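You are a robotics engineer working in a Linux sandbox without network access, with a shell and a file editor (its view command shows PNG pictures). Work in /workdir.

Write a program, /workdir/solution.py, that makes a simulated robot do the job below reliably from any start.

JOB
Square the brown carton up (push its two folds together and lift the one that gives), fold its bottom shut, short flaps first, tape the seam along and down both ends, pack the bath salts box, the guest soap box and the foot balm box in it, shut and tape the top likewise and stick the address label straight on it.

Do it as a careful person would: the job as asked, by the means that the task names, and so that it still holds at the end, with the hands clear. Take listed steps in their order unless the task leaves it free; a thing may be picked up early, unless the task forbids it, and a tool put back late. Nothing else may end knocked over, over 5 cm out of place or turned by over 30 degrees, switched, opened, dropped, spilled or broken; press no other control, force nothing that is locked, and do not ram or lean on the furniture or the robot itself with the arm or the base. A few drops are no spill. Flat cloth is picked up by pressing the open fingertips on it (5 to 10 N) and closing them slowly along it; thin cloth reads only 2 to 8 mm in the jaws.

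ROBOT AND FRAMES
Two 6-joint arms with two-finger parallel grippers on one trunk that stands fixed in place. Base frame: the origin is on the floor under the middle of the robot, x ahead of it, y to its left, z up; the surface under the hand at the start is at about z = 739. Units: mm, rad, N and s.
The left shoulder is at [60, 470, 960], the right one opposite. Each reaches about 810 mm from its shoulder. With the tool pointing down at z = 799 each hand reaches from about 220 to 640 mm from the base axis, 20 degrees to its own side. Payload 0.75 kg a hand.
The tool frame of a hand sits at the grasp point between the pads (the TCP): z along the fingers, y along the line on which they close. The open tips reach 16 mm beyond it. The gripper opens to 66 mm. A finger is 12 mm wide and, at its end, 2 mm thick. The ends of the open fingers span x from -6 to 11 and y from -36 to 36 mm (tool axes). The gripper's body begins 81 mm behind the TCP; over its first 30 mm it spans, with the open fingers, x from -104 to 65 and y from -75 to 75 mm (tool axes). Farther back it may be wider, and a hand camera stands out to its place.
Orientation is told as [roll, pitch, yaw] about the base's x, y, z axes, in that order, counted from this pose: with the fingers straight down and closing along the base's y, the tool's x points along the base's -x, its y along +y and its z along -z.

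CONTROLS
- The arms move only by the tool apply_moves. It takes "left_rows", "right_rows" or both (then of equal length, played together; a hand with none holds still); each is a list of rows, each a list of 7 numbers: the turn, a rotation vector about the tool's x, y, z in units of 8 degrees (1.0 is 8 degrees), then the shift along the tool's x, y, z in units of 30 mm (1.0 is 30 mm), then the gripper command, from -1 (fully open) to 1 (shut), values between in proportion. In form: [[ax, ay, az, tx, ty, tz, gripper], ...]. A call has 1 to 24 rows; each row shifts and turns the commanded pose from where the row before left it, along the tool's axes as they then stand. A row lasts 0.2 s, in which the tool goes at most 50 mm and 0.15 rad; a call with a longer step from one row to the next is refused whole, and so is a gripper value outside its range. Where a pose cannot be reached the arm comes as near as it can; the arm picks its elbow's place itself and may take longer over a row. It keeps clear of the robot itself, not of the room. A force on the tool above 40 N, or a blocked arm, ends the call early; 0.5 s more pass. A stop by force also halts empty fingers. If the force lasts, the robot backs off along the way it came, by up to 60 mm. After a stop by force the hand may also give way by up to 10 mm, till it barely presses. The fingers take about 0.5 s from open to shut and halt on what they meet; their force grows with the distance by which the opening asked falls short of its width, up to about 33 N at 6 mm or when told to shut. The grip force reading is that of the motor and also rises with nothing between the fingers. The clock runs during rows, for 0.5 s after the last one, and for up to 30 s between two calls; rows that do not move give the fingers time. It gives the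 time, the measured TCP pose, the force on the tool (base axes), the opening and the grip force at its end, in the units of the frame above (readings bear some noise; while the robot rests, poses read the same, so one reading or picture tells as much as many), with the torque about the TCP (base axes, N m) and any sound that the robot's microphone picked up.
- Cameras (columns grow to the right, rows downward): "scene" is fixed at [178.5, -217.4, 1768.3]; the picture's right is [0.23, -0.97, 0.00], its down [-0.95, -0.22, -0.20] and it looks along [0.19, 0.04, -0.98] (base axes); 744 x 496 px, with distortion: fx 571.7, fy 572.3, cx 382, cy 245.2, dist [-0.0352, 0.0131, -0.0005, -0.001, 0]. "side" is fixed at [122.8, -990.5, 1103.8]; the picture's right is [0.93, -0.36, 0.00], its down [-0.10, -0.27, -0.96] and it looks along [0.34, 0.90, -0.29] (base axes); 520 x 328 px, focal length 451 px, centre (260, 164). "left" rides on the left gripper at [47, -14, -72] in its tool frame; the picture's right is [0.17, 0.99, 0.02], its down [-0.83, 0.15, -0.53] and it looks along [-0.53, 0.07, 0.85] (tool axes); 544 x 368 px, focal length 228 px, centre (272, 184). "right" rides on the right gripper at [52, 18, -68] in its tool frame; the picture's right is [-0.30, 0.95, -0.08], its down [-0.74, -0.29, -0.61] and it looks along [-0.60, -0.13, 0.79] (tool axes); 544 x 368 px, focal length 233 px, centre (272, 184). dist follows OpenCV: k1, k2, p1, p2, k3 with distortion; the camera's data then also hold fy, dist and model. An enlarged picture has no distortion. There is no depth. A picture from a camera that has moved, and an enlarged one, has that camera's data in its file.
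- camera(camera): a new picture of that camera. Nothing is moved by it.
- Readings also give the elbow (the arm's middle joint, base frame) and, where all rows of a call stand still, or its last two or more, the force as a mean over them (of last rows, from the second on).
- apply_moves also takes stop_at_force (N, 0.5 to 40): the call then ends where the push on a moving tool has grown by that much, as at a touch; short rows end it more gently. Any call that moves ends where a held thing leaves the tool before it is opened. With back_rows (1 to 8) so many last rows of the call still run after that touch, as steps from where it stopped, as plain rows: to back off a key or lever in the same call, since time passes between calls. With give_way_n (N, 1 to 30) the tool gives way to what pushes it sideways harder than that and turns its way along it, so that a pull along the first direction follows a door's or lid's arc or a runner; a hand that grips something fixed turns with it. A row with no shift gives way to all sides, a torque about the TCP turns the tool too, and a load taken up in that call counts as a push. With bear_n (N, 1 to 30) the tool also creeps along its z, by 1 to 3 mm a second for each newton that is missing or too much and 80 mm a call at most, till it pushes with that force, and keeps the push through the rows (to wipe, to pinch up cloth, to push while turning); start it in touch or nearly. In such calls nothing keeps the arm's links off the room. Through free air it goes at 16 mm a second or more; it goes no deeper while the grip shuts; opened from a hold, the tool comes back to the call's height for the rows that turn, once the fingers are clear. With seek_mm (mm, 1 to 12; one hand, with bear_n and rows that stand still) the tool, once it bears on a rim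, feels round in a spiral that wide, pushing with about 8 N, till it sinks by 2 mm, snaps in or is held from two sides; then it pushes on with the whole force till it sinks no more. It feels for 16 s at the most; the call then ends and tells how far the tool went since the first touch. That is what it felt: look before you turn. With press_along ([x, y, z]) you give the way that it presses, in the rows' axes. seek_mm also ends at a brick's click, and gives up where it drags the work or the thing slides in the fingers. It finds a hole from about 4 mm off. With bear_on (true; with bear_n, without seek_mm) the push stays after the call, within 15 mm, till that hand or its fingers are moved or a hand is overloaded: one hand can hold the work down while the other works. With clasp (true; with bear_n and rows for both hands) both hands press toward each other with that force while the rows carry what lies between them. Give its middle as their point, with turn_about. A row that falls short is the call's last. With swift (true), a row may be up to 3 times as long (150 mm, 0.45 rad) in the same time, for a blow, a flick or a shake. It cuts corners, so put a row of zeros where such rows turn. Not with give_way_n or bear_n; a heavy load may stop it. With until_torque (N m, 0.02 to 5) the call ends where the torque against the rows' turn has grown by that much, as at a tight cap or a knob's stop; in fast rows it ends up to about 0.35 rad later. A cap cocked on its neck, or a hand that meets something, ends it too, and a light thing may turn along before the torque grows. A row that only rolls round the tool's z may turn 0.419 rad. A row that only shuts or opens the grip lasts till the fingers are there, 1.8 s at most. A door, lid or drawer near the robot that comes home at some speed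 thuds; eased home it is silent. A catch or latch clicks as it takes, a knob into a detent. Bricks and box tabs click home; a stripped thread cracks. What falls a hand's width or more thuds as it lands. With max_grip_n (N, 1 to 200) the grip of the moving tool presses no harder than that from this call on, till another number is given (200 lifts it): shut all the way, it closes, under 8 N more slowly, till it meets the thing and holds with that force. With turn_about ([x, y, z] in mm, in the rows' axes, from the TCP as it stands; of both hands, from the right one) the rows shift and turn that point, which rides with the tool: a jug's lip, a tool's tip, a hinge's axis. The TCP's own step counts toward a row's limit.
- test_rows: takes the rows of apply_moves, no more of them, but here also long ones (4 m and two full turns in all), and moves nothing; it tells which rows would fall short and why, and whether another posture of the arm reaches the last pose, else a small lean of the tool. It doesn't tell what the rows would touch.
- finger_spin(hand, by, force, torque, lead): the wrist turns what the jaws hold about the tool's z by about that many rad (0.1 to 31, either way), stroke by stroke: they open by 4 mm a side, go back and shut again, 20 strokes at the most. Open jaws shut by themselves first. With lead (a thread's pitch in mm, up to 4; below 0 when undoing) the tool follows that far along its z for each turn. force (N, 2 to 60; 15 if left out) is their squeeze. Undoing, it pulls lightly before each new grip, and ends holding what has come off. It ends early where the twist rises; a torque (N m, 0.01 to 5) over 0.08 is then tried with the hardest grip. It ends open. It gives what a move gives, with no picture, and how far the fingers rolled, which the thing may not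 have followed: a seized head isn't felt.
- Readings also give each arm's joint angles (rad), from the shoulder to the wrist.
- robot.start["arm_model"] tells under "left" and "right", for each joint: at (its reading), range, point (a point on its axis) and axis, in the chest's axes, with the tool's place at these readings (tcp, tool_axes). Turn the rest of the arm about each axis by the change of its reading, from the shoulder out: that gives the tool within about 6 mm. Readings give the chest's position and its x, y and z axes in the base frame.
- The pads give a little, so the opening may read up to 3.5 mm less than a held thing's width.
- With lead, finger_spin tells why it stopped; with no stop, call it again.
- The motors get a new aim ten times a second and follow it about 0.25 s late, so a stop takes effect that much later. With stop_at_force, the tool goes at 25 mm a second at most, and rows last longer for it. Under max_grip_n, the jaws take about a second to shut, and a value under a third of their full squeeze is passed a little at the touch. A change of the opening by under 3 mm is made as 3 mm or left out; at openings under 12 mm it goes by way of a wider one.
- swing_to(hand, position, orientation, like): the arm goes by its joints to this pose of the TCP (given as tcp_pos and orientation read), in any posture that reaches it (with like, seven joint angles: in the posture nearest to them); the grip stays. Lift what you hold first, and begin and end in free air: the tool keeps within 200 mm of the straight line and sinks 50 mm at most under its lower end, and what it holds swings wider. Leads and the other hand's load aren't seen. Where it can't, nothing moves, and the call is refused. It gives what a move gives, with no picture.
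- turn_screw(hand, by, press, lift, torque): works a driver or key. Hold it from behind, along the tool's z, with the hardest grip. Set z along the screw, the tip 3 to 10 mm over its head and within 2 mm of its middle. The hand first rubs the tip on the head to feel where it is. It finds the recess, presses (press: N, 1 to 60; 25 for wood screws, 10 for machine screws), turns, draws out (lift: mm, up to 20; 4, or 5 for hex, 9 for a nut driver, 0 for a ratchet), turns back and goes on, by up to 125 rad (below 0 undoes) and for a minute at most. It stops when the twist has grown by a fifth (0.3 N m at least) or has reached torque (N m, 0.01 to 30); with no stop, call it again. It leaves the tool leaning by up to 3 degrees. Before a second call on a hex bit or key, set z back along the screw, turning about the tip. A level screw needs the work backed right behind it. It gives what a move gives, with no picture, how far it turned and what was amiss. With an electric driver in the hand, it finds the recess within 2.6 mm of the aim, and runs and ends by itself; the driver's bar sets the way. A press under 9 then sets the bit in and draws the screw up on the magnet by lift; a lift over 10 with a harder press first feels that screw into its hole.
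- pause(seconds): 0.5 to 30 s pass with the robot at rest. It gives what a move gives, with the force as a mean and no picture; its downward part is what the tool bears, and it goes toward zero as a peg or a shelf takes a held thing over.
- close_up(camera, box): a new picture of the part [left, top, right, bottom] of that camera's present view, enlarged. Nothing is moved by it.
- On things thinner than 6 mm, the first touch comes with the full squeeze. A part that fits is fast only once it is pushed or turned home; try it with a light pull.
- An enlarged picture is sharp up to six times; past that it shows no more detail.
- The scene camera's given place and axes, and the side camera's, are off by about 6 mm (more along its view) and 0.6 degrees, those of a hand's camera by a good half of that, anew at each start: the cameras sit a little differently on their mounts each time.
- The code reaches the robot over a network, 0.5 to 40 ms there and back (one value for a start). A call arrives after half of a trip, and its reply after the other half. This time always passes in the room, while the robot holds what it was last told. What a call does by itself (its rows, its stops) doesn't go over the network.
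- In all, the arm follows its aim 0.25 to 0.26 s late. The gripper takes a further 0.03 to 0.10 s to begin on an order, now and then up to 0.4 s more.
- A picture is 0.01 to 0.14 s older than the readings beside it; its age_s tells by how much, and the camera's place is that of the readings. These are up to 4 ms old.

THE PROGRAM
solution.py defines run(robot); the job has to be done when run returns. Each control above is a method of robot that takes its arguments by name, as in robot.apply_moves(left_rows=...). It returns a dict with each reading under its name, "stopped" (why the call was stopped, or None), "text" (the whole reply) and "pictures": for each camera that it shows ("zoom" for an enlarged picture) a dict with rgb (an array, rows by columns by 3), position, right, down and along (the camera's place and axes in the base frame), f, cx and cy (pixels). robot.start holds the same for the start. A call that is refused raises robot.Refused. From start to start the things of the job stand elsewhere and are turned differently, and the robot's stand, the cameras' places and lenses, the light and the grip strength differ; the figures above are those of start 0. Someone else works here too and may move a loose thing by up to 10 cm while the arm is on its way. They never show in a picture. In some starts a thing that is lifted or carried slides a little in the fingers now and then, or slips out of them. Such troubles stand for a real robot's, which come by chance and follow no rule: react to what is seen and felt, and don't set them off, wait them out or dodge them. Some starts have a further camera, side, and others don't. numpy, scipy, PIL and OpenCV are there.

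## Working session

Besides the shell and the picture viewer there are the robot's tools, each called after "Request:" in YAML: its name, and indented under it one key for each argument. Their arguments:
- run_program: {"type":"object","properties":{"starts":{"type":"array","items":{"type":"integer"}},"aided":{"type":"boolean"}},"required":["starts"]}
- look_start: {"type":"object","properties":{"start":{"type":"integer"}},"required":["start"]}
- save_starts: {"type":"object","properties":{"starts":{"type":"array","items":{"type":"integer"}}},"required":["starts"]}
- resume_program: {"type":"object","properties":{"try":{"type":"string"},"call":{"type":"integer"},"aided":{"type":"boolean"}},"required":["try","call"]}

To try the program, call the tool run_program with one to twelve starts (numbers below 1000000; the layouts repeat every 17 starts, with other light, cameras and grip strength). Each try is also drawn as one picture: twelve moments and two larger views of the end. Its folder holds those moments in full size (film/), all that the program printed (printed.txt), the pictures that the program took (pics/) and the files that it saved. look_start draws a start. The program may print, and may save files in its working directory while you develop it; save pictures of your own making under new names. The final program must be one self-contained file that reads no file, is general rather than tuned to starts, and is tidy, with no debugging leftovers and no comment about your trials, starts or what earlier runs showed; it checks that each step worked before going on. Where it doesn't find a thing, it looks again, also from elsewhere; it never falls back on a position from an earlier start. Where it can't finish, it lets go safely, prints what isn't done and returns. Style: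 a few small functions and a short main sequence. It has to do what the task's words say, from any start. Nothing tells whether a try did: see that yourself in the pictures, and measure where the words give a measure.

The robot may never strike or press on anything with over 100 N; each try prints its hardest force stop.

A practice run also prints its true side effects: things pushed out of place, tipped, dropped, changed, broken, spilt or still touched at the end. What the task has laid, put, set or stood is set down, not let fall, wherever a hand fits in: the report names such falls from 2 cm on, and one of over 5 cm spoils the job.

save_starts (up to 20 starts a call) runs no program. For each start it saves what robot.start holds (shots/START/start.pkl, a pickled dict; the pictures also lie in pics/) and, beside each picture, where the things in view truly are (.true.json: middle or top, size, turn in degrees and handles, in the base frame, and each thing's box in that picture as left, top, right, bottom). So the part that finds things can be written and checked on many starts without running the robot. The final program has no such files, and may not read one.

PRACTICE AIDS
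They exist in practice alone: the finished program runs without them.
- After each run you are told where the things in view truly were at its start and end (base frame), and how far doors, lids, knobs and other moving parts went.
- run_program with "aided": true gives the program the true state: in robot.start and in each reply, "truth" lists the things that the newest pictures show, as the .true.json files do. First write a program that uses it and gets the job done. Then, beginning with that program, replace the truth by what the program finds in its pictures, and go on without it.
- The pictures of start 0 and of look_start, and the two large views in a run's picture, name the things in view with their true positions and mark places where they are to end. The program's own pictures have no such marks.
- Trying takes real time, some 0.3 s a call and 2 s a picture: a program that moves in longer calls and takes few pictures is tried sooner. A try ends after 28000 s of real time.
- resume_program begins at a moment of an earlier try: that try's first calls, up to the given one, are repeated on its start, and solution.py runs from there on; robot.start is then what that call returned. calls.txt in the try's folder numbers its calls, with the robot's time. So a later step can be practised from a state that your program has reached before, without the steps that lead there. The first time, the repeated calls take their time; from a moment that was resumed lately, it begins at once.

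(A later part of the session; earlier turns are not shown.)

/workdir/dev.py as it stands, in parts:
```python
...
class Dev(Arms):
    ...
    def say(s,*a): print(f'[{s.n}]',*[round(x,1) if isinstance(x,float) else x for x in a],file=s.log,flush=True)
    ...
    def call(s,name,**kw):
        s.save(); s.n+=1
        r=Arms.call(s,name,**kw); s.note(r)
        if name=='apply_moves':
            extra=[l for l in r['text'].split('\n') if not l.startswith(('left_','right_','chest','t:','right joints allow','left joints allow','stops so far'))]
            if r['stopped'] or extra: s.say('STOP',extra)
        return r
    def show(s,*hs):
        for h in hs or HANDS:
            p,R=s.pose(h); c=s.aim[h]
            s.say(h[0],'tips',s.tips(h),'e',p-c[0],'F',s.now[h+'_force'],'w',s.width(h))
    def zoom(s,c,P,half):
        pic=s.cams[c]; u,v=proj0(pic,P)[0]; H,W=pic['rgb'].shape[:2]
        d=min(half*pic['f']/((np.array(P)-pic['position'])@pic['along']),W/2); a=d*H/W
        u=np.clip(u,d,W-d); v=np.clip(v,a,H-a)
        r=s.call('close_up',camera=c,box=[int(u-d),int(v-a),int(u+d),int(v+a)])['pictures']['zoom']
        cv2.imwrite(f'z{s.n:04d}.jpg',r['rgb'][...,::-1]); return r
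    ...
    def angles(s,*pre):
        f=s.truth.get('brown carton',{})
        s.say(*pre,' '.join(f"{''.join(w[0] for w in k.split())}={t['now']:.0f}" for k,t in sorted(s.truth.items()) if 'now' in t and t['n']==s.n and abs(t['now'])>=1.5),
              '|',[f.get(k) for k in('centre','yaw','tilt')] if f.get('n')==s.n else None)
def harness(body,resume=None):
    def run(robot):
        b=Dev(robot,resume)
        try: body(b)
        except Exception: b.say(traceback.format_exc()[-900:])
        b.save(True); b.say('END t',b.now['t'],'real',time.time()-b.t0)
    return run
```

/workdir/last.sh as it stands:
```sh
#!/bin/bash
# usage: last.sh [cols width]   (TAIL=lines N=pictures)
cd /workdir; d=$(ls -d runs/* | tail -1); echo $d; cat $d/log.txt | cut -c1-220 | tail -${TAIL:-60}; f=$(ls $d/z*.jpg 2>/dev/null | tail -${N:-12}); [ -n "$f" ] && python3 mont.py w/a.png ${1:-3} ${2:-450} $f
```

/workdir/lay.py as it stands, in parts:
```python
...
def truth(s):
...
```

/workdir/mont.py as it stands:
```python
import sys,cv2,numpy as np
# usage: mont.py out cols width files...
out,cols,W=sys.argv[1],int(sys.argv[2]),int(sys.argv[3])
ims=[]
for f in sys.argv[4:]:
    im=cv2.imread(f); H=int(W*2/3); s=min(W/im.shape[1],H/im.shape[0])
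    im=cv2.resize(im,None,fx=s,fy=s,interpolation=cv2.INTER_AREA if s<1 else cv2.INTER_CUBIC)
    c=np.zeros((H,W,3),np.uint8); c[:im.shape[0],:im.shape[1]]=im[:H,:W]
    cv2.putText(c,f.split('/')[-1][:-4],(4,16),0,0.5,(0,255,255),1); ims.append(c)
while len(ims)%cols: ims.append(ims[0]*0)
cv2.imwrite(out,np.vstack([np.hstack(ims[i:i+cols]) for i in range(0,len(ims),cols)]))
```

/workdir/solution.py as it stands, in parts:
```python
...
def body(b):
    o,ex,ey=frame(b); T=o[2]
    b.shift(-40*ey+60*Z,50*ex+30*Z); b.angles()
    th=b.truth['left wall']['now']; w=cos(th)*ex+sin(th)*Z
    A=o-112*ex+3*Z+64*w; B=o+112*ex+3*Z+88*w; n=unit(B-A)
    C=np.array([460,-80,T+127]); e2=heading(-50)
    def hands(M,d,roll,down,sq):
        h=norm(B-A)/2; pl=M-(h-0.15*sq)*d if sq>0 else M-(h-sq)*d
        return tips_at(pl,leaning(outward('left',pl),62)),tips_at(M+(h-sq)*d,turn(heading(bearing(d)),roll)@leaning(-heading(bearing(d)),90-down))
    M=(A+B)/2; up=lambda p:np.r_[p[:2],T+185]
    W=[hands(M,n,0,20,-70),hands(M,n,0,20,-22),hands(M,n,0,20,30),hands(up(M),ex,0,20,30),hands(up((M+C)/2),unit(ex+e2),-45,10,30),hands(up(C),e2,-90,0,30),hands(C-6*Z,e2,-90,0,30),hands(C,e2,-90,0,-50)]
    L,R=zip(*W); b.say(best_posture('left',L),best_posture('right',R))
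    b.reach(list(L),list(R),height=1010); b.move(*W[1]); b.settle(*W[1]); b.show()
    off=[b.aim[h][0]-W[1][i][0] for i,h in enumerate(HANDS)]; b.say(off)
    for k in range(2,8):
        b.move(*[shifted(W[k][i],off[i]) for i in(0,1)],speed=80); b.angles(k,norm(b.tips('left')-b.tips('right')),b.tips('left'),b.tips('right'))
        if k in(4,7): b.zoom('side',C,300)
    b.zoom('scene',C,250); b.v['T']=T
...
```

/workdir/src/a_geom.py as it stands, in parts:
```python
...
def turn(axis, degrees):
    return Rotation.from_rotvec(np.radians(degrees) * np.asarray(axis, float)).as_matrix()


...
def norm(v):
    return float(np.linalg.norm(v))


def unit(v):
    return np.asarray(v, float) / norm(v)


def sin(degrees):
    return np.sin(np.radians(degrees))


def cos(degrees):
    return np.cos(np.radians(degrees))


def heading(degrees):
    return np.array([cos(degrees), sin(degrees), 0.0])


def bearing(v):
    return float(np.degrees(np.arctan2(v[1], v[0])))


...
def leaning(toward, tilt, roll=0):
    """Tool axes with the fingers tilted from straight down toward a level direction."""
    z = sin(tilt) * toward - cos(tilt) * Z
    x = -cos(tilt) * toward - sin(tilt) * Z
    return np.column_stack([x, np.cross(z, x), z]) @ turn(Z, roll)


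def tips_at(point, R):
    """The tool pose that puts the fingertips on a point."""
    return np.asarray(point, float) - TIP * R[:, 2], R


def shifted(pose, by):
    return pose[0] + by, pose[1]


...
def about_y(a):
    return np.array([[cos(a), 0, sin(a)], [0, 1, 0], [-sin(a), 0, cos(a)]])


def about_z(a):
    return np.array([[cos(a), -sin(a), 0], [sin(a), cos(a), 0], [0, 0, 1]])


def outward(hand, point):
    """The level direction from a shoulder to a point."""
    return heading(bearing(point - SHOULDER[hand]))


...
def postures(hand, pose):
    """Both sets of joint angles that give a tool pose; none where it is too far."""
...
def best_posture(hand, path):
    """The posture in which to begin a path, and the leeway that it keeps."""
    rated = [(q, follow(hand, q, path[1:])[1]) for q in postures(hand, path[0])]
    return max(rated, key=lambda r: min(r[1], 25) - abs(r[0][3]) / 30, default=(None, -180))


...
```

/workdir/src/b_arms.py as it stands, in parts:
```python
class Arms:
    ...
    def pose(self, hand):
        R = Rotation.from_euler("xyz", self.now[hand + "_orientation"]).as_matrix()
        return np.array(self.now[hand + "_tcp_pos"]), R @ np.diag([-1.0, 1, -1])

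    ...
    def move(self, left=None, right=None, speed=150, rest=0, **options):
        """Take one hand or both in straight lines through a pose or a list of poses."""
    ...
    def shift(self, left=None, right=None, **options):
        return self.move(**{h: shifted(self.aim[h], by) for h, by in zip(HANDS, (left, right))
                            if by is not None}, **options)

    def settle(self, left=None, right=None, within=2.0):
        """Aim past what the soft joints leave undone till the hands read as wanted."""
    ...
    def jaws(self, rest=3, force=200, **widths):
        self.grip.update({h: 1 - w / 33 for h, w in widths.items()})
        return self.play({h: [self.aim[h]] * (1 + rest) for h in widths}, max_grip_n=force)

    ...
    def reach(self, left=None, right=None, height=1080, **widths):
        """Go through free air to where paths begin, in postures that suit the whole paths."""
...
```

```bash
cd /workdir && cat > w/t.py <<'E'
import sys; sys.path.insert(0,'/workdir')
from dev import *
o=np.array([497,-54,739.]); ex=heading(-71); T=739; th=66; w=cos(th)*ex+sin(th)*Z
A=o-112*ex+3*Z+64*w; B=o+112*ex+3*Z+88*w; n=unit(B-A)
for yawr in (0,15,30,45):
  for C,e in (((460,-80),-50),((440,-80),-70),((420,-80),-90)):
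    C=np.array([*C,T+127]); e2=heading(e)
    def hands(M,d,roll,down,sq):
        h=norm(B-A)/2; pl=M-(h-0.15*sq)*d if sq>0 else M-(h-sq)*d
        return tips_at(pl,leaning(outward('left',pl),62)),tips_at(M+(h-sq)*d,turn(heading(bearing(d)),roll)@leaning(-heading(bearing(d)),90-down))
    M=(A+B)/2; up=lambda p:np.r_[p[:2],T+185]
    W=[hands(M,n,0,20,-70),hands(M,n,0,20,-22),hands(M,n,0,20,30),hands(up(M),ex,0,20,30),hands(up((M+C)/2),unit(ex+e2),-45,(20+yawr)/2,30),hands(up(C),e2,-90,yawr,30),hands(C-6*Z,e2,-90,yawr,30),hands(C,e2,-90,yawr,-50)]
    L,R=zip(*W); print(yawr,C,e,best_posture('left',L)[1],best_posture('right',R)[1],[int(norm(p-200*r[:,2]-SHOULDER['right'])) for p,r in R], R[-1][1][:,2])
E
python3 w/t.py
```

```text
0 [460 -80 866] -50 28.941132083926824 -180 [577, 565, 557, 554, 610, 616, 623, 660] [-0.6  0.8  0. ]
0 [440 -80 866] -70 28.941132083926824 3.2137291436702924 [577, 565, 557, 554, 550, 496, 505, 520] [-0.3  0.9 -0. ]
0 [420 -80 866] -90 28.941132083926824 3.2137291436702924 [577, 565, 557, 554, 488, 372, 383, 372] [-0.  1. -0.]
15 [460 -80 866] -50 28.941132083926824 -180 [577, 565, 557, 554, 627, 664, 671, 704] [-0.8  0.6  0. ]
15 [440 -80 866] -70 28.941132083926824 1.0063701634697395 [577, 565, 557, 554, 569, 550, 558, 571] [-0.6  0.8 -0. ]
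15 [420 -80 866] -90 28.941132083926824 3.2137291436702924 [577, 565, 557, 554, 508, 427, 437, 426] [-0.3  1.  -0. ]
30 [460 -80 866] -50 28.941132083926824 -180 [577, 565, 557, 554, 643, 705, 711, 740] [-0.9  0.3 -0. ]
30 [440 -80 866] -70 28.941132083926824 -180 [577, 565, 557, 554, 587, 600, 607, 617] [-0.8  0.6 -0. ]
30 [420 -80 866] -90 28.941132083926824 3.2137291436702924 [577, 565, 557, 554, 528, 483, 492, 478] [-0.5  0.9 -0. ]
45 [460 -80 866] -50 28.941132083926824 -180 [577, 565, 557, 554, 658, 737, 743, 768] [-1.   0.1 -0. ]
45 [440 -80 866] -70 28.941132083926824 -180 [577, 565, 557, 554, 604, 644, 650, 655] [-0.9  0.4 -0. ]
45 [420 -80 866] -90 28.941132083926824 3.2137291436702924 [577, 565, 557, 554, 548, 535, 543, 525] [-0.7  0.7 -0. ]
```

View /workdir/start0/pics/000_scene.png

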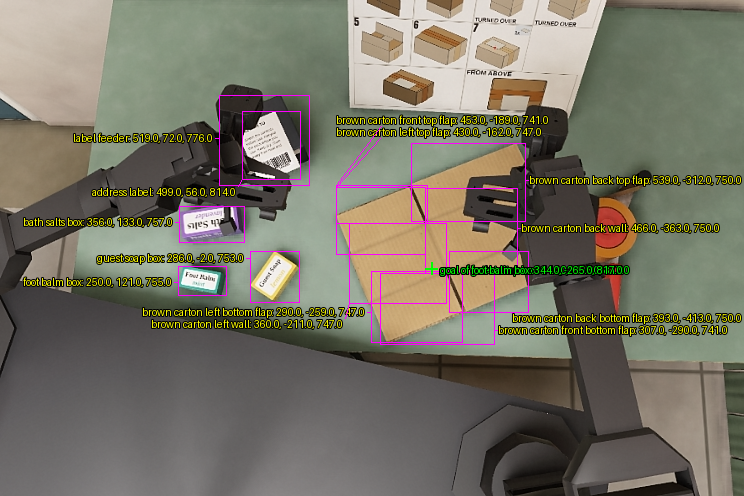

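```bash
cd /workdir && sed -i 's/C=np.array(\[460,-80,T+127\]); e2=heading(-50)/C=np.array([440,-80,T+127]); e2=heading(-70)/' solution.py
```

```text
(no output)
```

Request:
resume_program:
  try: "023_start8"
  call: 31
  aided: true

```text
start 8: the program ran to its end; ended at 78 s after 15 calls; force stops 0; side effects: none; picture: runs/025_start8/film.png
truly, at the start (base frame, mm): brown carton middle [495.0, -66.0, 741.0], turned -76.0 degrees; bath salts box middle [458.0, 141.0, 758.0], turned -160.0 degrees; brown carton inside top [451.0, -77.0, 818.0], turned -76.0 degrees; guest soap box middle [328.0, 153.0, 754.0], turned -63.0 degrees; foot balm box middle [361.0, 325.0, 756.0], turned 5.0 degrees; address label middle [503.0, 329.0, 814.0], turned -91.0 degrees; brown carton front bottom flap middle [408.0, -88.0, 741.0], turned to 0.0 degrees (shut 90.0, open 0.0); brown carton left bottom flap middle [404.0, -53.0, 747.0], turned to 0.0 degrees (shut 90.0, open 0.0); brown carton back bottom flap middle [445.0, -233.0, 750.0], turned to 0.0 degrees (shut 90.0, open 0.0); brown carton left wall middle [486.0, -32.0, 747.0], turned to 2.0 degrees (shut 90.0, open 0.0); label feeder middle [529.0, 328.0, 777.0], turned -91.0 degrees; brown carton back wall middle [531.0, -212.0, 750.0], turned to 178.0 degrees (shut 90.0, open 0.0); brown carton right bottom flap middle [457.0, -266.0, 744.0], turned to -0.0 degrees (shut 90.0, open 0.0); brown carton right wall middle [540.0, -246.0, 744.0], turned to 2.0 degrees (shut 90.0, open 0.0); brown carton left top flap middle [569.0, -11.0, 747.0], turned to 0.0 degrees (shut 90.0, open 0.0); brown carton front top flap middle [581.0, -45.0, 741.0], turned to 0.0 degrees (shut 90.0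, open 0.0)
truly, at the end (base frame, mm): brown carton middle [483.0, 21.0, 741.0], turned -79.0 degrees; bath salts box middle [457.0, 155.0, 758.0], turned -169.0 degrees; brown carton inside top [439.0, 13.0, 818.0], turned -79.0 degrees; guest soap box middle [328.0, 153.0, 754.0], turned -63.0 degrees; foot balm box middle [361.0, 325.0, 756.0], turned 5.0 degrees; address label middle [503.0, 329.0, 814.0], turned -91.0 degrees; brown carton left bottom flap middle [389.0, 58.0, 792.0], turned to -0.6 degrees (shut 90.0, open 0.0); brown carton left wall middle [473.0, 74.0, 792.0], turned to 39.5 degrees (shut 90.0, open 0.0); brown carton right wall middle [514.0, -145.0, 789.0], turned to 39.5 degrees (shut 90.0, open 0.0); brown carton front bottom flap middle [395.0, 5.0, 741.0], turned to 0.0 degrees (shut 90.0, open 0.0); brown carton right bottom flap middle [430.0, -160.0, 790.0], turned to 0.9 degrees (shut 90.0, open 0.0); brown carton back wall middle [504.0, -93.0, 840.0], turned to 140.5 degrees (shut 90.0, open 0.0); brown carton right top flap middle [597.0, -130.0, 789.0], turned to -0.0 degrees (shut 90.0, open 0.0); brown carton back bottom flap middle [416.0, -109.0, 840.0], turned to 0.1 degrees (shut 90.0, open 0.0); brown carton back top flap middle [591.0, -76.0, 840.0], turned to 0.1 degrees (shut 90.0, open 0.0); brown carton left top flap middle [556.0, 89.0, 792.0], turned to -0.0 degrees (shut 90.0, open 0.0)
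truly, parts that move: brown carton front bottom flap turns from 90 (shut) to 0 (open) degrees: 0 at the start, 0 to 0 on the way, 0 at the end; brown carton left bottom flap turns from 90 (shut) to 0 (open) degrees: 0 at the start, -0.6 to 0 on the way, -0.6 at the end; brown carton back bottom flap turns from 90 (shut) to 0 (open) degrees: 0 at the start, 0 to 0.1 on the way, 0.1 at the end; brown carton left wall turns from 90 (shut) to 0 (open) degrees: 2 at the start, 2 to 69.3 on the way, 39.5 at the end; brown carton back wall turns from 90 (shut) to 0 (open) degrees: 178 at the start, 110.7 to 178 on the way, 140.5 at the end; brown carton right bottom flap turns from 90 (shut) to 0 (open) degrees: -0 at the start, -0 to 0.9 on the way, 0.9 at the end; brown carton right wall turns from 90 (shut) to 0 (open) degrees: 2 at the start, 2 to 69.3 on the way, 39.5 at the end; brown carton left top flap turns from 90 (shut) to 0 (open) degrees: 0 at the start, 0 to 0 on the way, -0 at the end
```

```bash
cd /workdir && ./last.sh
```

```text
runs/025_start8
[32] bw=114 lw=66 rw=66 | [[497.0, -54.0, 741.0], -71.0, 0]
[32] (array([-44.3,  35.8, 119.6,   0. , -37.4,   0. ]), 28.923960792008685) (array([   1.8,   66.8,   46.8,   64.7,   96.7, -118.2]), 3.1925822029232904)
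[37] l tips [461.9  46.7 799. ] e [4.3 0.4 2.2] F [-1.3, 1.4, 3.1] w 0.0
[37] r tips [ 552.4 -214.1  824.1] e [ -3.9   2.2 -12.8] F [11.6, 0.8, -4.7] w 65.9
[37] [array([-4.3, -1.6, -1.5]), array([ 4. , -1.7, 12.5])]
[38] 2 221.7 [471.2  28.  800.8] [ 544.3 -180.5  819.3] bw=115 lw=65 rw=65 | [[503.0, -65.0, 758.0], -69.0, 9]
[39] 3 208.1 [464.5  24.4 906.4] [ 539.  -169.6  918.1] bw=112 lw=68 rw=68 | [[499.0, -57.0, 769.0], -68.0, 15]
[40] 4 205.3 [433.9  22.7 912.3] [ 509.7 -166.2  939.3] bw=117 lw=63 rw=63 | [[491.0, -38.0, 741.0], -70.0, 0]
[42] 5 205.5 [399.1  25.7 912.4] [ 475.2 -164.7  927.1] bw=120 lw=60 rw=60 | [[487.0, -31.0, 741.0], -78.0, 0]
[43] 6 204.6 [399.5  24.7 863.3] [ 476.  -164.7  875.5] bw=148 lw=32 rw=32 | [[483.0, 21.0, 742.0], -79.0, 0]
[44] 7 334.8 [379.2  75.  858.1] [ 502.5 -235.6  878.8] bw=140 lw=40 rw=40 | [[483.0, 21.0, 741.0], -79.0, 0]
[46] END t 78.0 real 24.2
```

View /workdir/w/a.png

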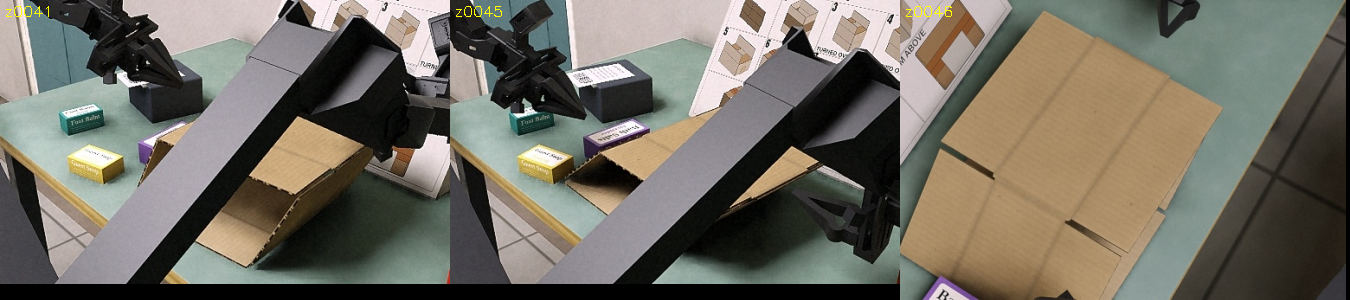

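```bash
cd /workdir && cat > solution.py <<'E'
import sys
sys.path.insert(0,'/workdir')
from dev import *
def frame(b):
    t=b.truth['brown carton']; ex=heading(t['yaw']); return np.array(t['centre'])-2*Z,ex,np.cross(Z,ex)
def body(b):
    o,ex,ey=frame(b); T=o[2]; b.v['T']=T
    b.shift(-40*ey+60*Z,50*ex+60*Z); b.angles()
    th=b.truth['left wall']['now']; w=cos(th)*ex+sin(th)*Z
    top=o+2*Z+150*w; M=o+2*Z+75*w; C=np.array([400,-130,T+127])
    best=None
    for s in (1,-1):
        R=np.column_stack([np.cross(s*Z,ey),s*Z,ey]); g=top-53*ey
        def at(c,a,yaw=0):
            Q=turn(Z,yaw)@turn(ex,-a); return c+Q@(g-M),Q@R
        P=[(g-110*ey,R),(g,R),at(M+40*Z-25*ey,10),at(np.r_[((M+C)/2)[:2],T+175],45),at(C+35*Z,90),at(C,90)]
        q,room=best_posture('right',P); b.say(s,q,room)
        if best is None or room>best[0]: best=room,P
    P=best[1]
    b.reach(left=(np.array([330,250,1000.]),leaning(heading(-40),0)),right=P,height=1050); b.settle(right=P[0]); off=b.aim['right'][0]-P[0][0]; b.show('right')
    b.move(right=shifted(P[1],off),speed=100); b.settle(right=P[1]); b.angles(); b.zoom('side',g,250)
    b.jaws(right=0); b.show('right'); b.angles()
    for k in (2,3,4,5):
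        b.move(right=P[k],speed=120); b.angles(k); b.show('right')
        if k in(4,): b.zoom('side',C,300)
    b.zoom('scene',C,250)
run=harness(body,('023_start8',31))
E
```

```text
(no output)
```

Request:
resume_program:
  try: "023_start8"
  call: 31
  aided: true

```text
start 8: the program ran to its end; ended at 75 s after 15 calls; force stops 0; side effects: gift carton back is still touched; picture: runs/026_start8/film.png
truly, at the start (base frame, mm): brown carton middle [495.0, -66.0, 741.0], turned -76.0 degrees; bath salts box middle [458.0, 141.0, 758.0], turned -160.0 degrees; brown carton inside top [451.0, -77.0, 818.0], turned -76.0 degrees; guest soap box middle [328.0, 153.0, 754.0], turned -63.0 degrees; foot balm box middle [361.0, 325.0, 756.0], turned 5.0 degrees; address label middle [503.0, 329.0, 814.0], turned -91.0 degrees; brown carton front bottom flap middle [408.0, -88.0, 741.0], turned to 0.0 degrees (shut 90.0, open 0.0); brown carton left bottom flap middle [404.0, -53.0, 747.0], turned to 0.0 degrees (shut 90.0, open 0.0); brown carton back bottom flap middle [445.0, -233.0, 750.0], turned to 0.0 degrees (shut 90.0, open 0.0); brown carton left wall middle [486.0, -32.0, 747.0], turned to 2.0 degrees (shut 90.0, open 0.0); label feeder middle [529.0, 328.0, 777.0], turned -91.0 degrees; brown carton back wall middle [531.0, -212.0, 750.0], turned to 178.0 degrees (shut 90.0, open 0.0); brown carton right bottom flap middle [457.0, -266.0, 744.0], turned to -0.0 degrees (shut 90.0, open 0.0); brown carton right wall middle [540.0, -246.0, 744.0], turned to 2.0 degrees (shut 90.0, open 0.0); brown carton left top flap middle [569.0, -11.0, 747.0], turned to 0.0 degrees (shut 90.0, open 0.0); brown carton front top flap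 middle [581.0, -45.0, 741.0], turned to 0.0 degrees (shut 90.0, open 0.0)
truly, at the end (base frame, mm): brown carton middle [315.0, -130.0, 878.0], turned -65.0 degrees; bath salts box middle [458.0, 141.0, 758.0], turned -160.0 degrees; brown carton inside top [387.0, -100.0, 920.0], turned -65.0 degrees; guest soap box middle [328.0, 153.0, 754.0], turned -63.0 degrees; address label middle [503.0, 329.0, 814.0], turned -91.0 degrees; brown carton back bottom flap middle [472.0, -131.0, 960.0], turned to -0.1 degrees (shut 90.0, open 0.0); brown carton back wall middle [468.0, -128.0, 871.0], turned to 114.3 degrees (shut 90.0, open 0.0); brown carton right bottom flap middle [441.0, -233.0, 953.0], turned to 0.9 degrees (shut 90.0, open 0.0); brown carton right wall middle [438.0, -231.0, 869.0], turned to 65.7 degrees (shut 90.0, open 0.0); brown carton back top flap middle [464.0, -124.0, 782.0], turned to 0.0 degrees (shut 90.0, open 0.0); brown carton front bottom flap middle [319.0, -133.0, 966.0], turned to 0.2 degrees (shut 90.0, open 0.0); brown carton right top flap middle [434.0, -228.0, 784.0], turned to -0.0 degrees (shut 90.0, open 0.0); brown carton left bottom flap middle [350.0, -30.0, 965.0], turned to -0.6 degrees (shut 90.0, open 0.0); brown carton left wall middle [346.0, -27.0, 880.0], turned to 65.7 degrees (shut 90.0, open 0.0); brown carton front top flap middle [312.0, -127.0, 789.0], turned to 1.3 degrees (shut 90.0, open 0.0); brown carton left top flap middle [343.0, -24.0, 795.0], turned to 0.0 degrees (shut 90.0, open 0.0)
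truly, parts that move: brown carton front bottom flap turns from 90 (shut) to 0 (open) degrees: 0 at the start, 0 to 0.2 on the way, 0.2 at the end; brown carton left bottom flap turns from 90 (shut) to 0 (open) degrees: 0 at the start, -0.6 to 0 on the way, -0.6 at the end; brown carton back bottom flap turns from 90 (shut) to 0 (open) degrees: 0 at the start, -0.1 to 0.2 on the way, -0.1 at the end; brown carton left wall turns from 90 (shut) to 0 (open) degrees: 2 at the start, 2 to 69.3 on the way, 65.7 at the end; brown carton back wall turns from 90 (shut) to 0 (open) degrees: 178 at the start, 110.7 to 178 on the way, 114.3 at the end; brown carton right bottom flap turns from 90 (shut) to 0 (open) degrees: -0 at the start, -0 to 0.9 on the way, 0.9 at the end; brown carton right wall turns from 90 (shut) to 0 (open) degrees: 2 at the start, 2 to 69.3 on the way, 65.7 at the end; brown carton left top flap turns from 90 (shut) to 0 (open) degrees: 0 at the start, 0 to 0 on the way, 0 at the end
```

```bash
cd /workdir && ./last.sh
```

```text
runs/026_start8
[32] bw=114 lw=66 rw=66 | [[497.0, -54.0, 741.0], -71.0, 0]
[32] 1 [ 64.6  34.2 136.7  46.  -83.7  83.5] -5.0
[32] -1 [  64.6   34.2  136.7 -134.    83.7   83.5] 29.8
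[36] r tips [ 378.2 -159.2  877. ] e [ 1.7 -3.5 -0.4] F [-0.7, -2.1, 1.1] w 65.9
[38] bw=115 lw=65 rw=65 | [[505.0, -50.0, 741.0], -71.0, 0]
[40] r tips [ 482.8 -123.5  877.2] e [ 0.9 -1.9  2.4] F [-2.7, -3.6, 3.1] w 3.0
[40] bw=117 lw=63 rw=63 | [[506.0, -49.0, 744.0], -71.0, 2]
[41] 2 bw=114 lw=66 rw=66 | [[479.0, -79.0, 770.0], -70.0, 11]
[41] r tips [ 471.1 -129.   916.8] e [ 1.  -0.9 -6.5] F [3.1, 4.7, -5.8] w 2.7
[42] 3 bw=115 lw=65 rw=65 | [[391.0, -108.0, 847.0], -67.0, 47]
[42] r tips [ 482.3 -130.1  980. ] e [-2.2 -1.8 -8.5] F [-2.3, -2.2, -3.1] w 2.7
[43] 4 bw=114 lw=66 rw=66 | [[314.0, -133.0, 907.0], -65.0, 92]
[43] r tips [ 473.8 -137.9  937.5] e [-0.9 -1.2 -0.5] F [-7.8, -6.7, -4.2] w 2.7
[45] 5 bw=114 lw=66 rw=66 | [[315.0, -130.0, 878.0], -65.0, 91]
[45] r tips [ 475.3 -135.7  908.7] e [0.5 0.9 5.7] F [1.7, 3.2, 5.0] w 2.7
[46] END t 75.3 real 20.1
```

View /workdir/w/a.png

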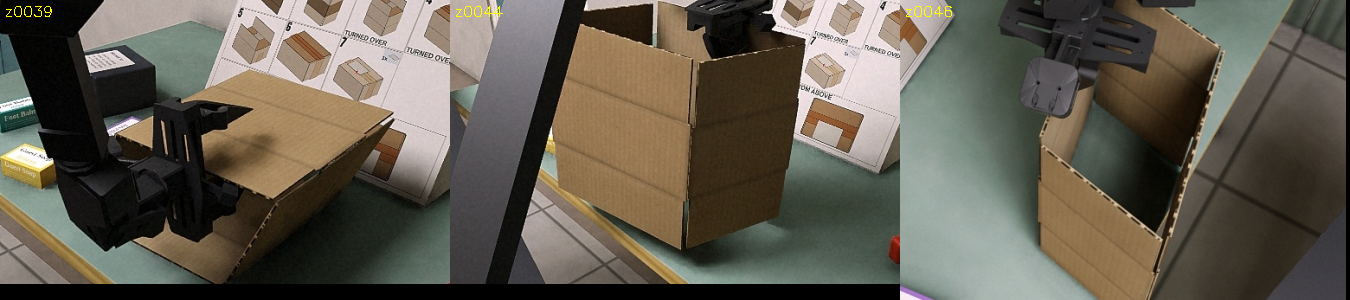

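```bash
cd /workdir && cat > src/a2_solids.py <<'E'

# ---------------------------------------------------------------- solids, as lists of blocks

def block(origin, R, low, high):
    low, high = np.asarray(low, float), np.asarray(high, float)
    return origin + R @ (low + high) / 2, R, np.abs(high - low) / 2


def finger_blocks(pose, width):
    slices = (4, 16, 8, 5), (-14, 4, 14, 11), (-34, -14, 21, 18), (-75, -34, 29, 22)
    return [block(*pose, [-x, s * width / 2, low], [x, s * (width / 2 + y), high])
            for low, high, x, y in slices for s in (1, -1)]


def body_blocks(hand, pose):
    """The gripper's body with its cameras, the wrist and the forearm."""
    parts = (([-30, -75, -100], [30, 75, -77]), ([-112, -26, -138], [15, 26, -95]),
             ([15, -28, -105], [65, 28, -66]), ([-36, -36, -225], [36, 36, -125]))
    blocks = [block(*pose, *part) for part in parts]
    for q in postures(hand, pose)[:1]:
        blocks.append(block(pose[0] - 200 * pose[1][:, 2], about_z(q[0]) @ about_y(q[1] + q[2]),
                            [-30, -30, -300], [30, 30, 20]))
    return blocks


def gaps(some, others):
    """How far each block is at least from each of the others; below 0 they overlap."""
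    ca, Ra, ha = (np.array(v)[:, None] for v in zip(*some))
    cb, Rb, hb = (np.array(v)[None] for v in zip(*others))
    A, B = np.broadcast_arrays(Ra.swapaxes(-1, -2), Rb.swapaxes(-1, -2))
    across = np.cross(A[:, :, :, None], B[:, :, None]).reshape(*A.shape[:2], 9, 3) + 1e-9
    axes = np.concatenate([A, B, across / np.linalg.norm(across, axis=-1, keepdims=True)], axis=2)
    spans = sum((np.abs(axes @ R) * h[:, :, None]).sum(-1) for R, h in ((Ra, ha), (Rb, hb)))
    return (np.abs((axes * (ca - cb)[:, :, None]).sum(-1)) - spans).max(-1)
E
mv src/a_geom.py src/a1_geom.py
cat >> dev.py <<'E'
def tcarton(b):
    """true frame: centre, ex, n (front->back normal), up (toward bottom flaps), theta"""
    P={k:np.array(b.truth[k]['centre']) for k in('brown carton','back wall','left wall','right wall')}
    C=sum(P.values())/4; ex=unit(P['right wall']-P['left wall']); w=unit(P['back wall']-P['brown carton'])
    up=unit(np.cross(ex,w)); return C,ex,np.cross(up,ex),up,b.truth['left wall']['now']
def hgap(b,L=None,R=None):
    L=L or b.aim['left']; R=R or b.aim['right']
    return round(gaps(body_blocks('left',L)+finger_blocks(L,33*(1-b.grip['left'])),body_blocks('right',R)+finger_blocks(R,33*(1-b.grip['right']))).min())
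E
cat > solution.py <<'E'
import sys
sys.path.insert(0,'/workdir')
from dev import *
def body(b):
    C,ex,n,up,th=tcarton(b); T=b.v['T']; b.say(C,ex,n,up,th,b.aim['right'][1][:,0])
    ex=heading(bearing(ex)); n=np.cross(Z,ex)
    BL=np.array(b.truth['back wall']['centre'])-110*ex
    def push(t,out=3):
        p=BL-125*(cos(t)*ex+sin(t)*n)+out*(-sin(t)*ex+cos(t)*n)+25*Z
        return tips_at(p,leaning(heading(bearing(ex)+np.interp(t,[66,160],[5,38])),65,0))
    P=[push(th,40)]+[push(t) for t in range(70,171,20)]
    b.say(best_posture('left',P),[hgap(b,p) for p in P],[(p[0]-200*p[1][:,2]).round() for p in P[-1:]])
    b.reach(left=P,height=1060)
    b.move(left=P[1:4],speed=100); b.angles(110); b.show()
    for k in (4,5,6): b.move(left=P[k],speed=100); b.angles(k); b.show('left')
    b.zoom('scene',C,250)
    b.move(left=P[::-1],speed=120); b.angles('rel')
    b.call('pause',seconds=10); b.move(left=P[0]); b.angles('10s')
    b.zoom('scene',C,250)
run=harness(body,('026_start8',45))
E
```

```text
(no output)
```

Request:
resume_program:
  try: "026_start8"
  call: 45
  aided: true

```text
start 8: the program ran to its end; ended at 99 s after 10 calls; force stops 0; side effects: gift carton back is still touched; picture: runs/027_start8/film.png
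truly, at the start (base frame, mm): brown carton middle [495.0, -66.0, 741.0], turned -76.0 degrees; bath salts box middle [458.0, 141.0, 758.0], turned -160.0 degrees; brown carton inside top [451.0, -77.0, 818.0], turned -76.0 degrees; guest soap box middle [328.0, 153.0, 754.0], turned -63.0 degrees; foot balm box middle [361.0, 325.0, 756.0], turned 5.0 degrees; address label middle [503.0, 329.0, 814.0], turned -91.0 degrees; brown carton front bottom flap middle [408.0, -88.0, 741.0], turned to 0.0 degrees (shut 90.0, open 0.0); brown carton left bottom flap middle [404.0, -53.0, 747.0], turned to 0.0 degrees (shut 90.0, open 0.0); brown carton back bottom flap middle [445.0, -233.0, 750.0], turned to 0.0 degrees (shut 90.0, open 0.0); brown carton left wall middle [486.0, -32.0, 747.0], turned to 2.0 degrees (shut 90.0, open 0.0); label feeder middle [529.0, 328.0, 777.0], turned -91.0 degrees; brown carton back wall middle [531.0, -212.0, 750.0], turned to 178.0 degrees (shut 90.0, open 0.0); brown carton right bottom flap middle [457.0, -266.0, 744.0], turned to -0.0 degrees (shut 90.0, open 0.0); brown carton right wall middle [540.0, -246.0, 744.0], turned to 2.0 degrees (shut 90.0, open 0.0); brown carton left top flap middle [569.0, -11.0, 747.0], turned to 0.0 degrees (shut 90.0, open 0.0); brown carton front top flap middle [581.0, -45.0, 741.0], turned to 0.0 degrees (shut 90.0, open 0.0)
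truly, at the end (base frame, mm): brown carton middle [330.0, -190.0, 871.0], turned -65.0 degrees; bath salts box middle [458.0, 141.0, 758.0], turned -160.0 degrees; brown carton inside top [401.0, -158.0, 915.0], turned -65.0 degrees; guest soap box middle [328.0, 153.0, 754.0], turned -63.0 degrees; foot balm box middle [361.0, 325.0, 756.0], turned 5.0 degrees; address label middle [503.0, 329.0, 814.0], turned -91.0 degrees; brown carton back bottom flap middle [474.0, -132.0, 958.0], turned to -0.1 degrees (shut 90.0, open 0.0); brown carton back wall middle [472.0, -130.0, 869.0], turned to 92.3 degrees (shut 90.0, open 0.0); brown carton left wall middle [355.0, -58.0, 873.0], turned to 87.7 degrees (shut 90.0, open 0.0); brown carton left bottom flap middle [356.0, -60.0, 958.0], turned to -0.6 degrees (shut 90.0, open 0.0); brown carton right bottom flap middle [449.0, -263.0, 952.0], turned to 0.9 degrees (shut 90.0, open 0.0); brown carton right wall middle [448.0, -262.0, 867.0], turned to 87.7 degrees (shut 90.0, open 0.0); brown carton back top flap middle [470.0, -129.0, 780.0], turned to 0.2 degrees (shut 90.0, open 0.0); brown carton left top flap middle [353.0, -57.0, 788.0], turned to 0.0 degrees (shut 90.0, open 0.0); brown carton front bottom flap middle [332.0, -191.0, 960.0], turned to 0.2 degrees (shut 90.0, open 0.0); brown carton right top flap middle [446.0, -260.0, 782.0], turned to -0.0 degrees (shut 90.0, open 0.0)
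truly, parts that move: brown carton front bottom flap turns from 90 (shut) to 0 (open) degrees: 0 at the start, 0 to 0.2 on the way, 0.2 at the end; brown carton left bottom flap turns from 90 (shut) to 0 (open) degrees: 0 at the start, -0.6 to 0 on the way, -0.6 at the end; brown carton back bottom flap turns from 90 (shut) to 0 (open) degrees: 0 at the start, -0.1 to 0.2 on the way, -0.1 at the end; brown carton left wall turns from 90 (shut) to 0 (open) degrees: 2 at the start, 2 to 135 on the way, 87.7 at the end; brown carton back wall turns from 90 (shut) to 0 (open) degrees: 178 at the start, 45 to 178 on the way, 92.3 at the end; brown carton right bottom flap turns from 90 (shut) to 0 (open) degrees: -0 at the start, -0 to 0.9 on the way, 0.9 at the end; brown carton right wall turns from 90 (shut) to 0 (open) degrees: 2 at the start, 2 to 135 on the way, 87.7 at the end; brown carton left top flap turns from 90 (shut) to 0 (open) degrees: 0 at the start, 0 to 0 on the way, 0 at the end
```

```bash
cd /workdir && ./last.sh
```

```text
runs/027_start8
[45] [ 391.8 -129.   874.5] [ 0.4 -0.9 -0. ] [ 0.9  0.4 -0. ] [ 0. -0.  1.] 65.7 [ 0.3 -0.9  0. ]
[45] (array([-63.7,  16.7, 127.3,  -5.5, -29.1,   3.5]), 13.073820980430476) [129, 113, 105, 83, 69, 40, 6] [array([277., -59., 987.])]
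[47] 110 bw=72 lw=108 rw=108 | [[356.0, -233.0, 873.0], -65.0, 92]
[47] l tips [ 331.6 -109.9  893.7] e [ 0.4  2.8 -2.2] F [-3.1, 6.2, 2.3] w 0.0
[47] r tips [ 474.9 -135.3  908.5] e [0.1 1.3 5.5] F [1.4, 2.9, 5.1] w 2.7
[48] 4 bw=54 lw=126 rw=126 | [[394.0, -262.0, 871.0], -65.0, 92]
[48] l tips [ 359.5 -140.1  893.3] e [-6.1 -0.9 -2.6] F [-3.6, 6.9, 2.3] w 0.0
[49] 5 bw=45 lw=135 rw=135 | [[424.0, -284.0, 869.0], -65.0, 92]
[49] l tips [ 388.7 -158.7  893. ] e [-18.3  -6.5  -2.9] F [-7.4, 10.7, 1.5] w 0.0
[50] 6 bw=45 lw=135 rw=135 | [[442.0, -297.0, 868.0], -62.0, 90]
[50] l tips [ 397.5 -177.9  890.6] e [-52.6 -27.3  -5.3] F [-12.6, 11.0, 2.2] w 0.0
[52] rel bw=92 lw=88 rw=88 | [[330.0, -190.0, 871.0], -65.0, 91]
[54] 10s bw=92 lw=88 rw=88 | [[330.0, -190.0, 871.0], -65.0, 91]
[55] END t 99.2 real 30.4
```

View /workdir/w/a.png

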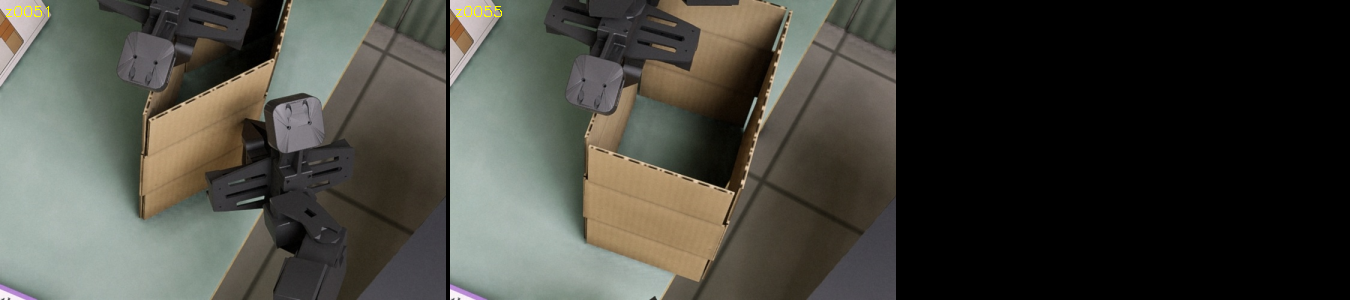

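```bash
cd /workdir && cat > solution.py <<'E'
import sys
sys.path.insert(0,'/workdir')
from dev import *
def body(b):
    C,ex,n,up,th=tcarton(b); T=b.v['T']
    b.shift(right=15*n-8*Z); b.jaws(right=30); b.shift(right=120*Z-20*n); b.angles()
    C,ex,n,up,th=tcarton(b); ex=heading(bearing(ex)); n=np.cross(Z,ex); b.say(C,ex,up)
    def fl(s,a,out=3,r=35):
        i=s*ex; p=C-110*i+46.7*Z+r*(cos(a)*Z+sin(a)*i)+out*(sin(a)*Z-cos(a)*i)
        return tips_at(p,leaning(i,np.interp(a,[0,90,140],[45,30,15]),90))
    A=list(range(0,151,15))
    L=[fl(1,0,25)]+[fl(1,a) for a in A]; R=[fl(-1,0,25)]+[fl(-1,a) for a in A]
    b.grip['right']=1.
    b.say(best_posture('left',L),best_posture('right',R),[hgap(b,l,r) for l,r in zip(L,R)])
    b.reach(L,R,height=1070); b.settle(L[0],R[0]); b.angles()
    for k in (4,7,9,11):
        b.move(L[1:k+1],R[1:k+1],speed=100); b.angles('cmd',A[k-1]); b.show()
        if k==11: b.zoom('scene',C+60*Z,250)
        b.move(L[k-1::-1],R[k-1::-1],speed=150); b.angles('rel')
    b.zoom('scene',C+60*Z,250)
run=harness(body,('027_start8',54))
E
```

```text
(no output)
```

Request:
resume_program:
  try: "027_start8"
  call: 54
  aided: true

```text
start 8: the program ran to its end; ended at 128 s after 18 calls; force stops 0; side effects: none; picture: runs/028_start8/film.png
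truly, at the start (base frame, mm): brown carton middle [495.0, -66.0, 741.0], turned -76.0 degrees; bath salts box middle [458.0, 141.0, 758.0], turned -160.0 degrees; brown carton inside top [451.0, -77.0, 818.0], turned -76.0 degrees; guest soap box middle [328.0, 153.0, 754.0], turned -63.0 degrees; foot balm box middle [361.0, 325.0, 756.0], turned 5.0 degrees; address label middle [503.0, 329.0, 814.0], turned -91.0 degrees; brown carton front bottom flap middle [408.0, -88.0, 741.0], turned to 0.0 degrees (shut 90.0, open 0.0); brown carton left bottom flap middle [404.0, -53.0, 747.0], turned to 0.0 degrees (shut 90.0, open 0.0); brown carton back bottom flap middle [445.0, -233.0, 750.0], turned to 0.0 degrees (shut 90.0, open 0.0); brown carton left wall middle [486.0, -32.0, 747.0], turned to 2.0 degrees (shut 90.0, open 0.0); label feeder middle [529.0, 328.0, 777.0], turned -91.0 degrees; brown carton back wall middle [531.0, -212.0, 750.0], turned to 178.0 degrees (shut 90.0, open 0.0); brown carton right bottom flap middle [457.0, -266.0, 744.0], turned to -0.0 degrees (shut 90.0, open 0.0); brown carton right wall middle [540.0, -246.0, 744.0], turned to 2.0 degrees (shut 90.0, open 0.0); brown carton left top flap middle [569.0, -11.0, 747.0], turned to 0.0 degrees (shut 90.0, open 0.0); brown carton front top flap middle [581.0, -45.0, 741.0], turned to 0.0 degrees (shut 90.0, open 0.0)
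truly, at the end (base frame, mm): brown carton middle [411.0, -201.0, 866.0], turned -15.0 degrees; bath salts box middle [458.0, 141.0, 758.0], turned -160.0 degrees; brown carton inside top [430.0, -127.0, 910.0], turned -15.0 degrees; guest soap box middle [328.0, 153.0, 754.0], turned -63.0 degrees; foot balm box middle [361.0, 325.0, 756.0], turned 5.0 degrees; address label middle [503.0, 329.0, 814.0], turned -91.0 degrees; brown carton left bottom flap middle [356.0, -117.0, 951.0], turned to 1.2 degrees (shut 90.0, open 0.0); brown carton front bottom flap middle [411.0, -200.0, 954.0], turned to 1.5 degrees (shut 90.0, open 0.0); brown carton left wall middle [355.0, -116.0, 866.0], turned to 60.9 degrees (shut 90.0, open 0.0); brown carton right bottom flap middle [570.0, -173.0, 951.0], turned to 1.3 degrees (shut 90.0, open 0.0); brown carton right wall middle [571.0, -174.0, 866.0], turned to 60.9 degrees (shut 90.0, open 0.0); brown carton back bottom flap middle [515.0, -88.0, 955.0], turned to -0.8 degrees (shut 90.0, open 0.0); brown carton left top flap middle [355.0, -116.0, 781.0], turned to 0.0 degrees (shut 90.0, open 0.0); brown carton back wall middle [515.0, -89.0, 866.0], turned to 119.1 degrees (shut 90.0, open 0.0); brown carton front top flap middle [411.0, -201.0, 777.0], turned to -0.0 degrees (shut 90.0, open 0.0); brown carton right top flap middle [571.0, -174.0, 781.0], turned to -0.0 degrees (shut 90.0, open 0.0)
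truly, parts that move: brown carton front bottom flap turns from 90 (shut) to 0 (open) degrees: 0 at the start, -0.2 to 1.8 on the way, 1.5 at the end; brown carton left bottom flap turns from 90 (shut) to 0 (open) degrees: 0 at the start, -0.6 to 3 on the way, 1.2 at the end; brown carton back bottom flap turns from 90 (shut) to 0 (open) degrees: 0 at the start, -0.8 to 0 on the way, -0.8 at the end; brown carton left wall turns from 90 (shut) to 0 (open) degrees: 2 at the start, 2 to 135 on the way, 60.9 at the end; brown carton back wall turns from 90 (shut) to 0 (open) degrees: 178 at the start, 45 to 178 on the way, 119.1 at the end; brown carton right bottom flap turns from 90 (shut) to 0 (open) degrees: -0 at the start, -0 to 1.5 on the way, 1.3 at the end; brown carton right wall turns from 90 (shut) to 0 (open) degrees: 2 at the start, 2 to 135 on the way, 60.9 at the end; brown carton left top flap turns from 90 (shut) to 0 (open) degrees: 0 at the start, 0 to 0 on the way, 0 at the end
```

```bash
cd /workdir && ./last.sh
```

```text
runs/028_start8
[57] btf=2 bw=94 lw=86 rw=86 | [[332.0, -183.0, 866.0], -64.0, 90]
[57] [ 403.5 -154.   866. ] [ 0.4 -0.9  0. ] [-0.  0.  1.]
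[57] (array([-59. ,  18.6,  96. , -10.6,  20.9, 103.7]), 20.04559610379909) (array([  6.9,  26.8,  82.8,  42. ,  88.7, -26.8]), 37.27699842543417) [186, 155, 148, 140, 132, 120, 107, 98, 86, 77, 72, 80]
[62] bw=94 lw=86 rw=86 | [[332.0, -183.0, 866.0], -64.0, 90]
[63] cmd 45 bw=128 lbf=3 lw=52 rw=52 | [[353.0, -178.0, 866.0], -31.0, 90]
[63] l tips [366.4 -73.4 937.7] e [ 0.6  1.8 -1.8] F [-4.1, 7.1, -0.5] w 0.0
[63] r tips [ 443.  -235.1  933.4] e [ 1.9 -2.5 -6.3] F [8.6, 2.4, -0.1] w 0.0
[64] rel bw=118 lbf=2 lw=62 rw=62 | [[358.0, -188.0, 866.0], -35.0, 90]
[65] cmd 90 bw=139 lbf=2 lw=41 rbf=2 rw=41 | [[349.0, -171.0, 866.0], -29.0, 90]
[65] l tips [373.  -82.6 914.6] e [ 1.9  3.7 -1.1] F [-4.5, 9.3, -0.8] w 0.0
[65] r tips [ 438.7 -225.2  911.7] e [ 2.9 -3.8 -4.2] F [7.4, 0.9, 1.3] w 0.0
[66] rel bw=118 lw=62 rw=62 | [[365.0, -193.0, 866.0], -27.0, 90]
[67] cmd 120 bw=120 lbf=2 lw=60 rw=60 | [[406.0, -200.0, 866.0], -15.0, 90]
[67] l tips [371.1 -81.1 896.5] e [ 1.4  2.3 -1.2] F [-5.1, 9.4, -1.4] w 0.0
[67] r tips [ 438.3 -224.3  892.2] e [ 1.2  0.1 -5.6] F [7.9, 3.0, -0.9] w 0.0
[68] rel bw=119 lbf=2 lw=61 rw=61 | [[408.0, -201.0, 866.0], -15.0, 90]
[69] cmd 150 bw=119 fbf=2 lw=61 rw=61 | [[411.0, -201.0, 866.0], -15.0, 90]
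[69] l tips [367.2 -74.5 888.1] e [ 2.5 -1.5  4.2] F [-5.7, 9.4, 1.8] w 0.0
[69] r tips [ 445.2 -230.9  890. ] e [2.7 3.7 6.1] F [1.8, 0.0, 9.8] w 0.0
[71] rel bw=119 fbf=2 lw=61 rw=61 | [[411.0, -201.0, 866.0], -15.0, 90]
[72] END t 128.2 real 26.8
```

View /workdir/w/a.png

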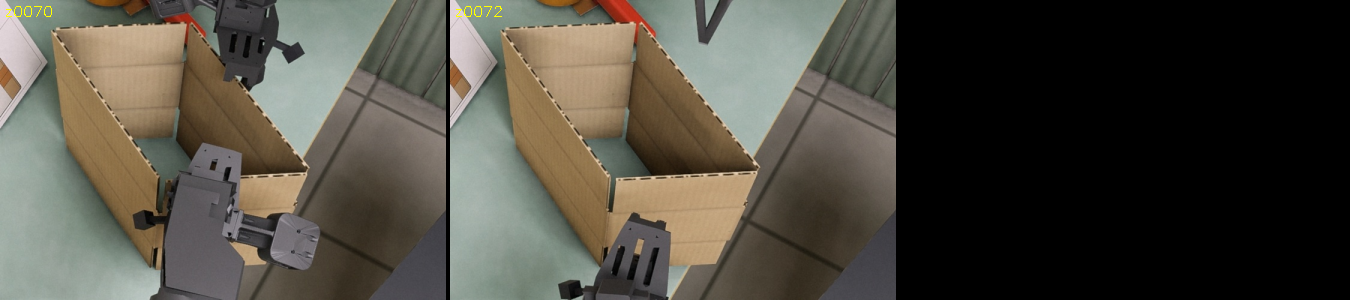

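```bash
cd /workdir && cat > solution.py <<'E'
import sys
sys.path.insert(0,'/workdir')
from dev import *
def body(b):
    C,ex,n,up,th=tcarton(b); T=b.v['T']
    b.shift(right=15*n-8*Z)
    C,ex,n,up,th=tcarton(b); ex=heading(bearing(ex)); n=np.cross(Z,ex); b.say(C,ex,up)
    def fl(a,out=3,r=60):
        i=ex; p=C-110*i+46.7*Z+r*(cos(a)*Z+sin(a)*i)+out*(sin(a)*Z-cos(a)*i)+n*np.interp(a,[30,90],[45,10])
        return tips_at(p,leaning(heading(bearing(i)+12),np.interp(a,[0,90,140],[65,50,35]),-90))
    A=list(range(0,121,15))
    L=[fl(0,25)]+[fl(a) for a in A]
    b.say(best_posture('left',L),[hgap(b,l) for l in L],L[0][1][:,0])
    b.reach(L,height=1070); b.settle(L[0]); b.angles()
    for k in range(2,8):
        b.move(L[k],speed=60); b.angles('cmd',A[k-1]); b.show('left')
    b.zoom('scene',C+60*Z,200)
    b.move(L[k-1::-1],speed=150); b.angles('rel')
    b.move(L[1:],speed=150); b.angles('120'); b.show('left')
    b.zoom('scene',C+60*Z,200)
    b.move(L[::-1],speed=150); b.angles('rel')
    b.zoom('scene',C+60*Z,200)
run=harness(body,('027_start8',54))
E
```

```text
(no output)
```

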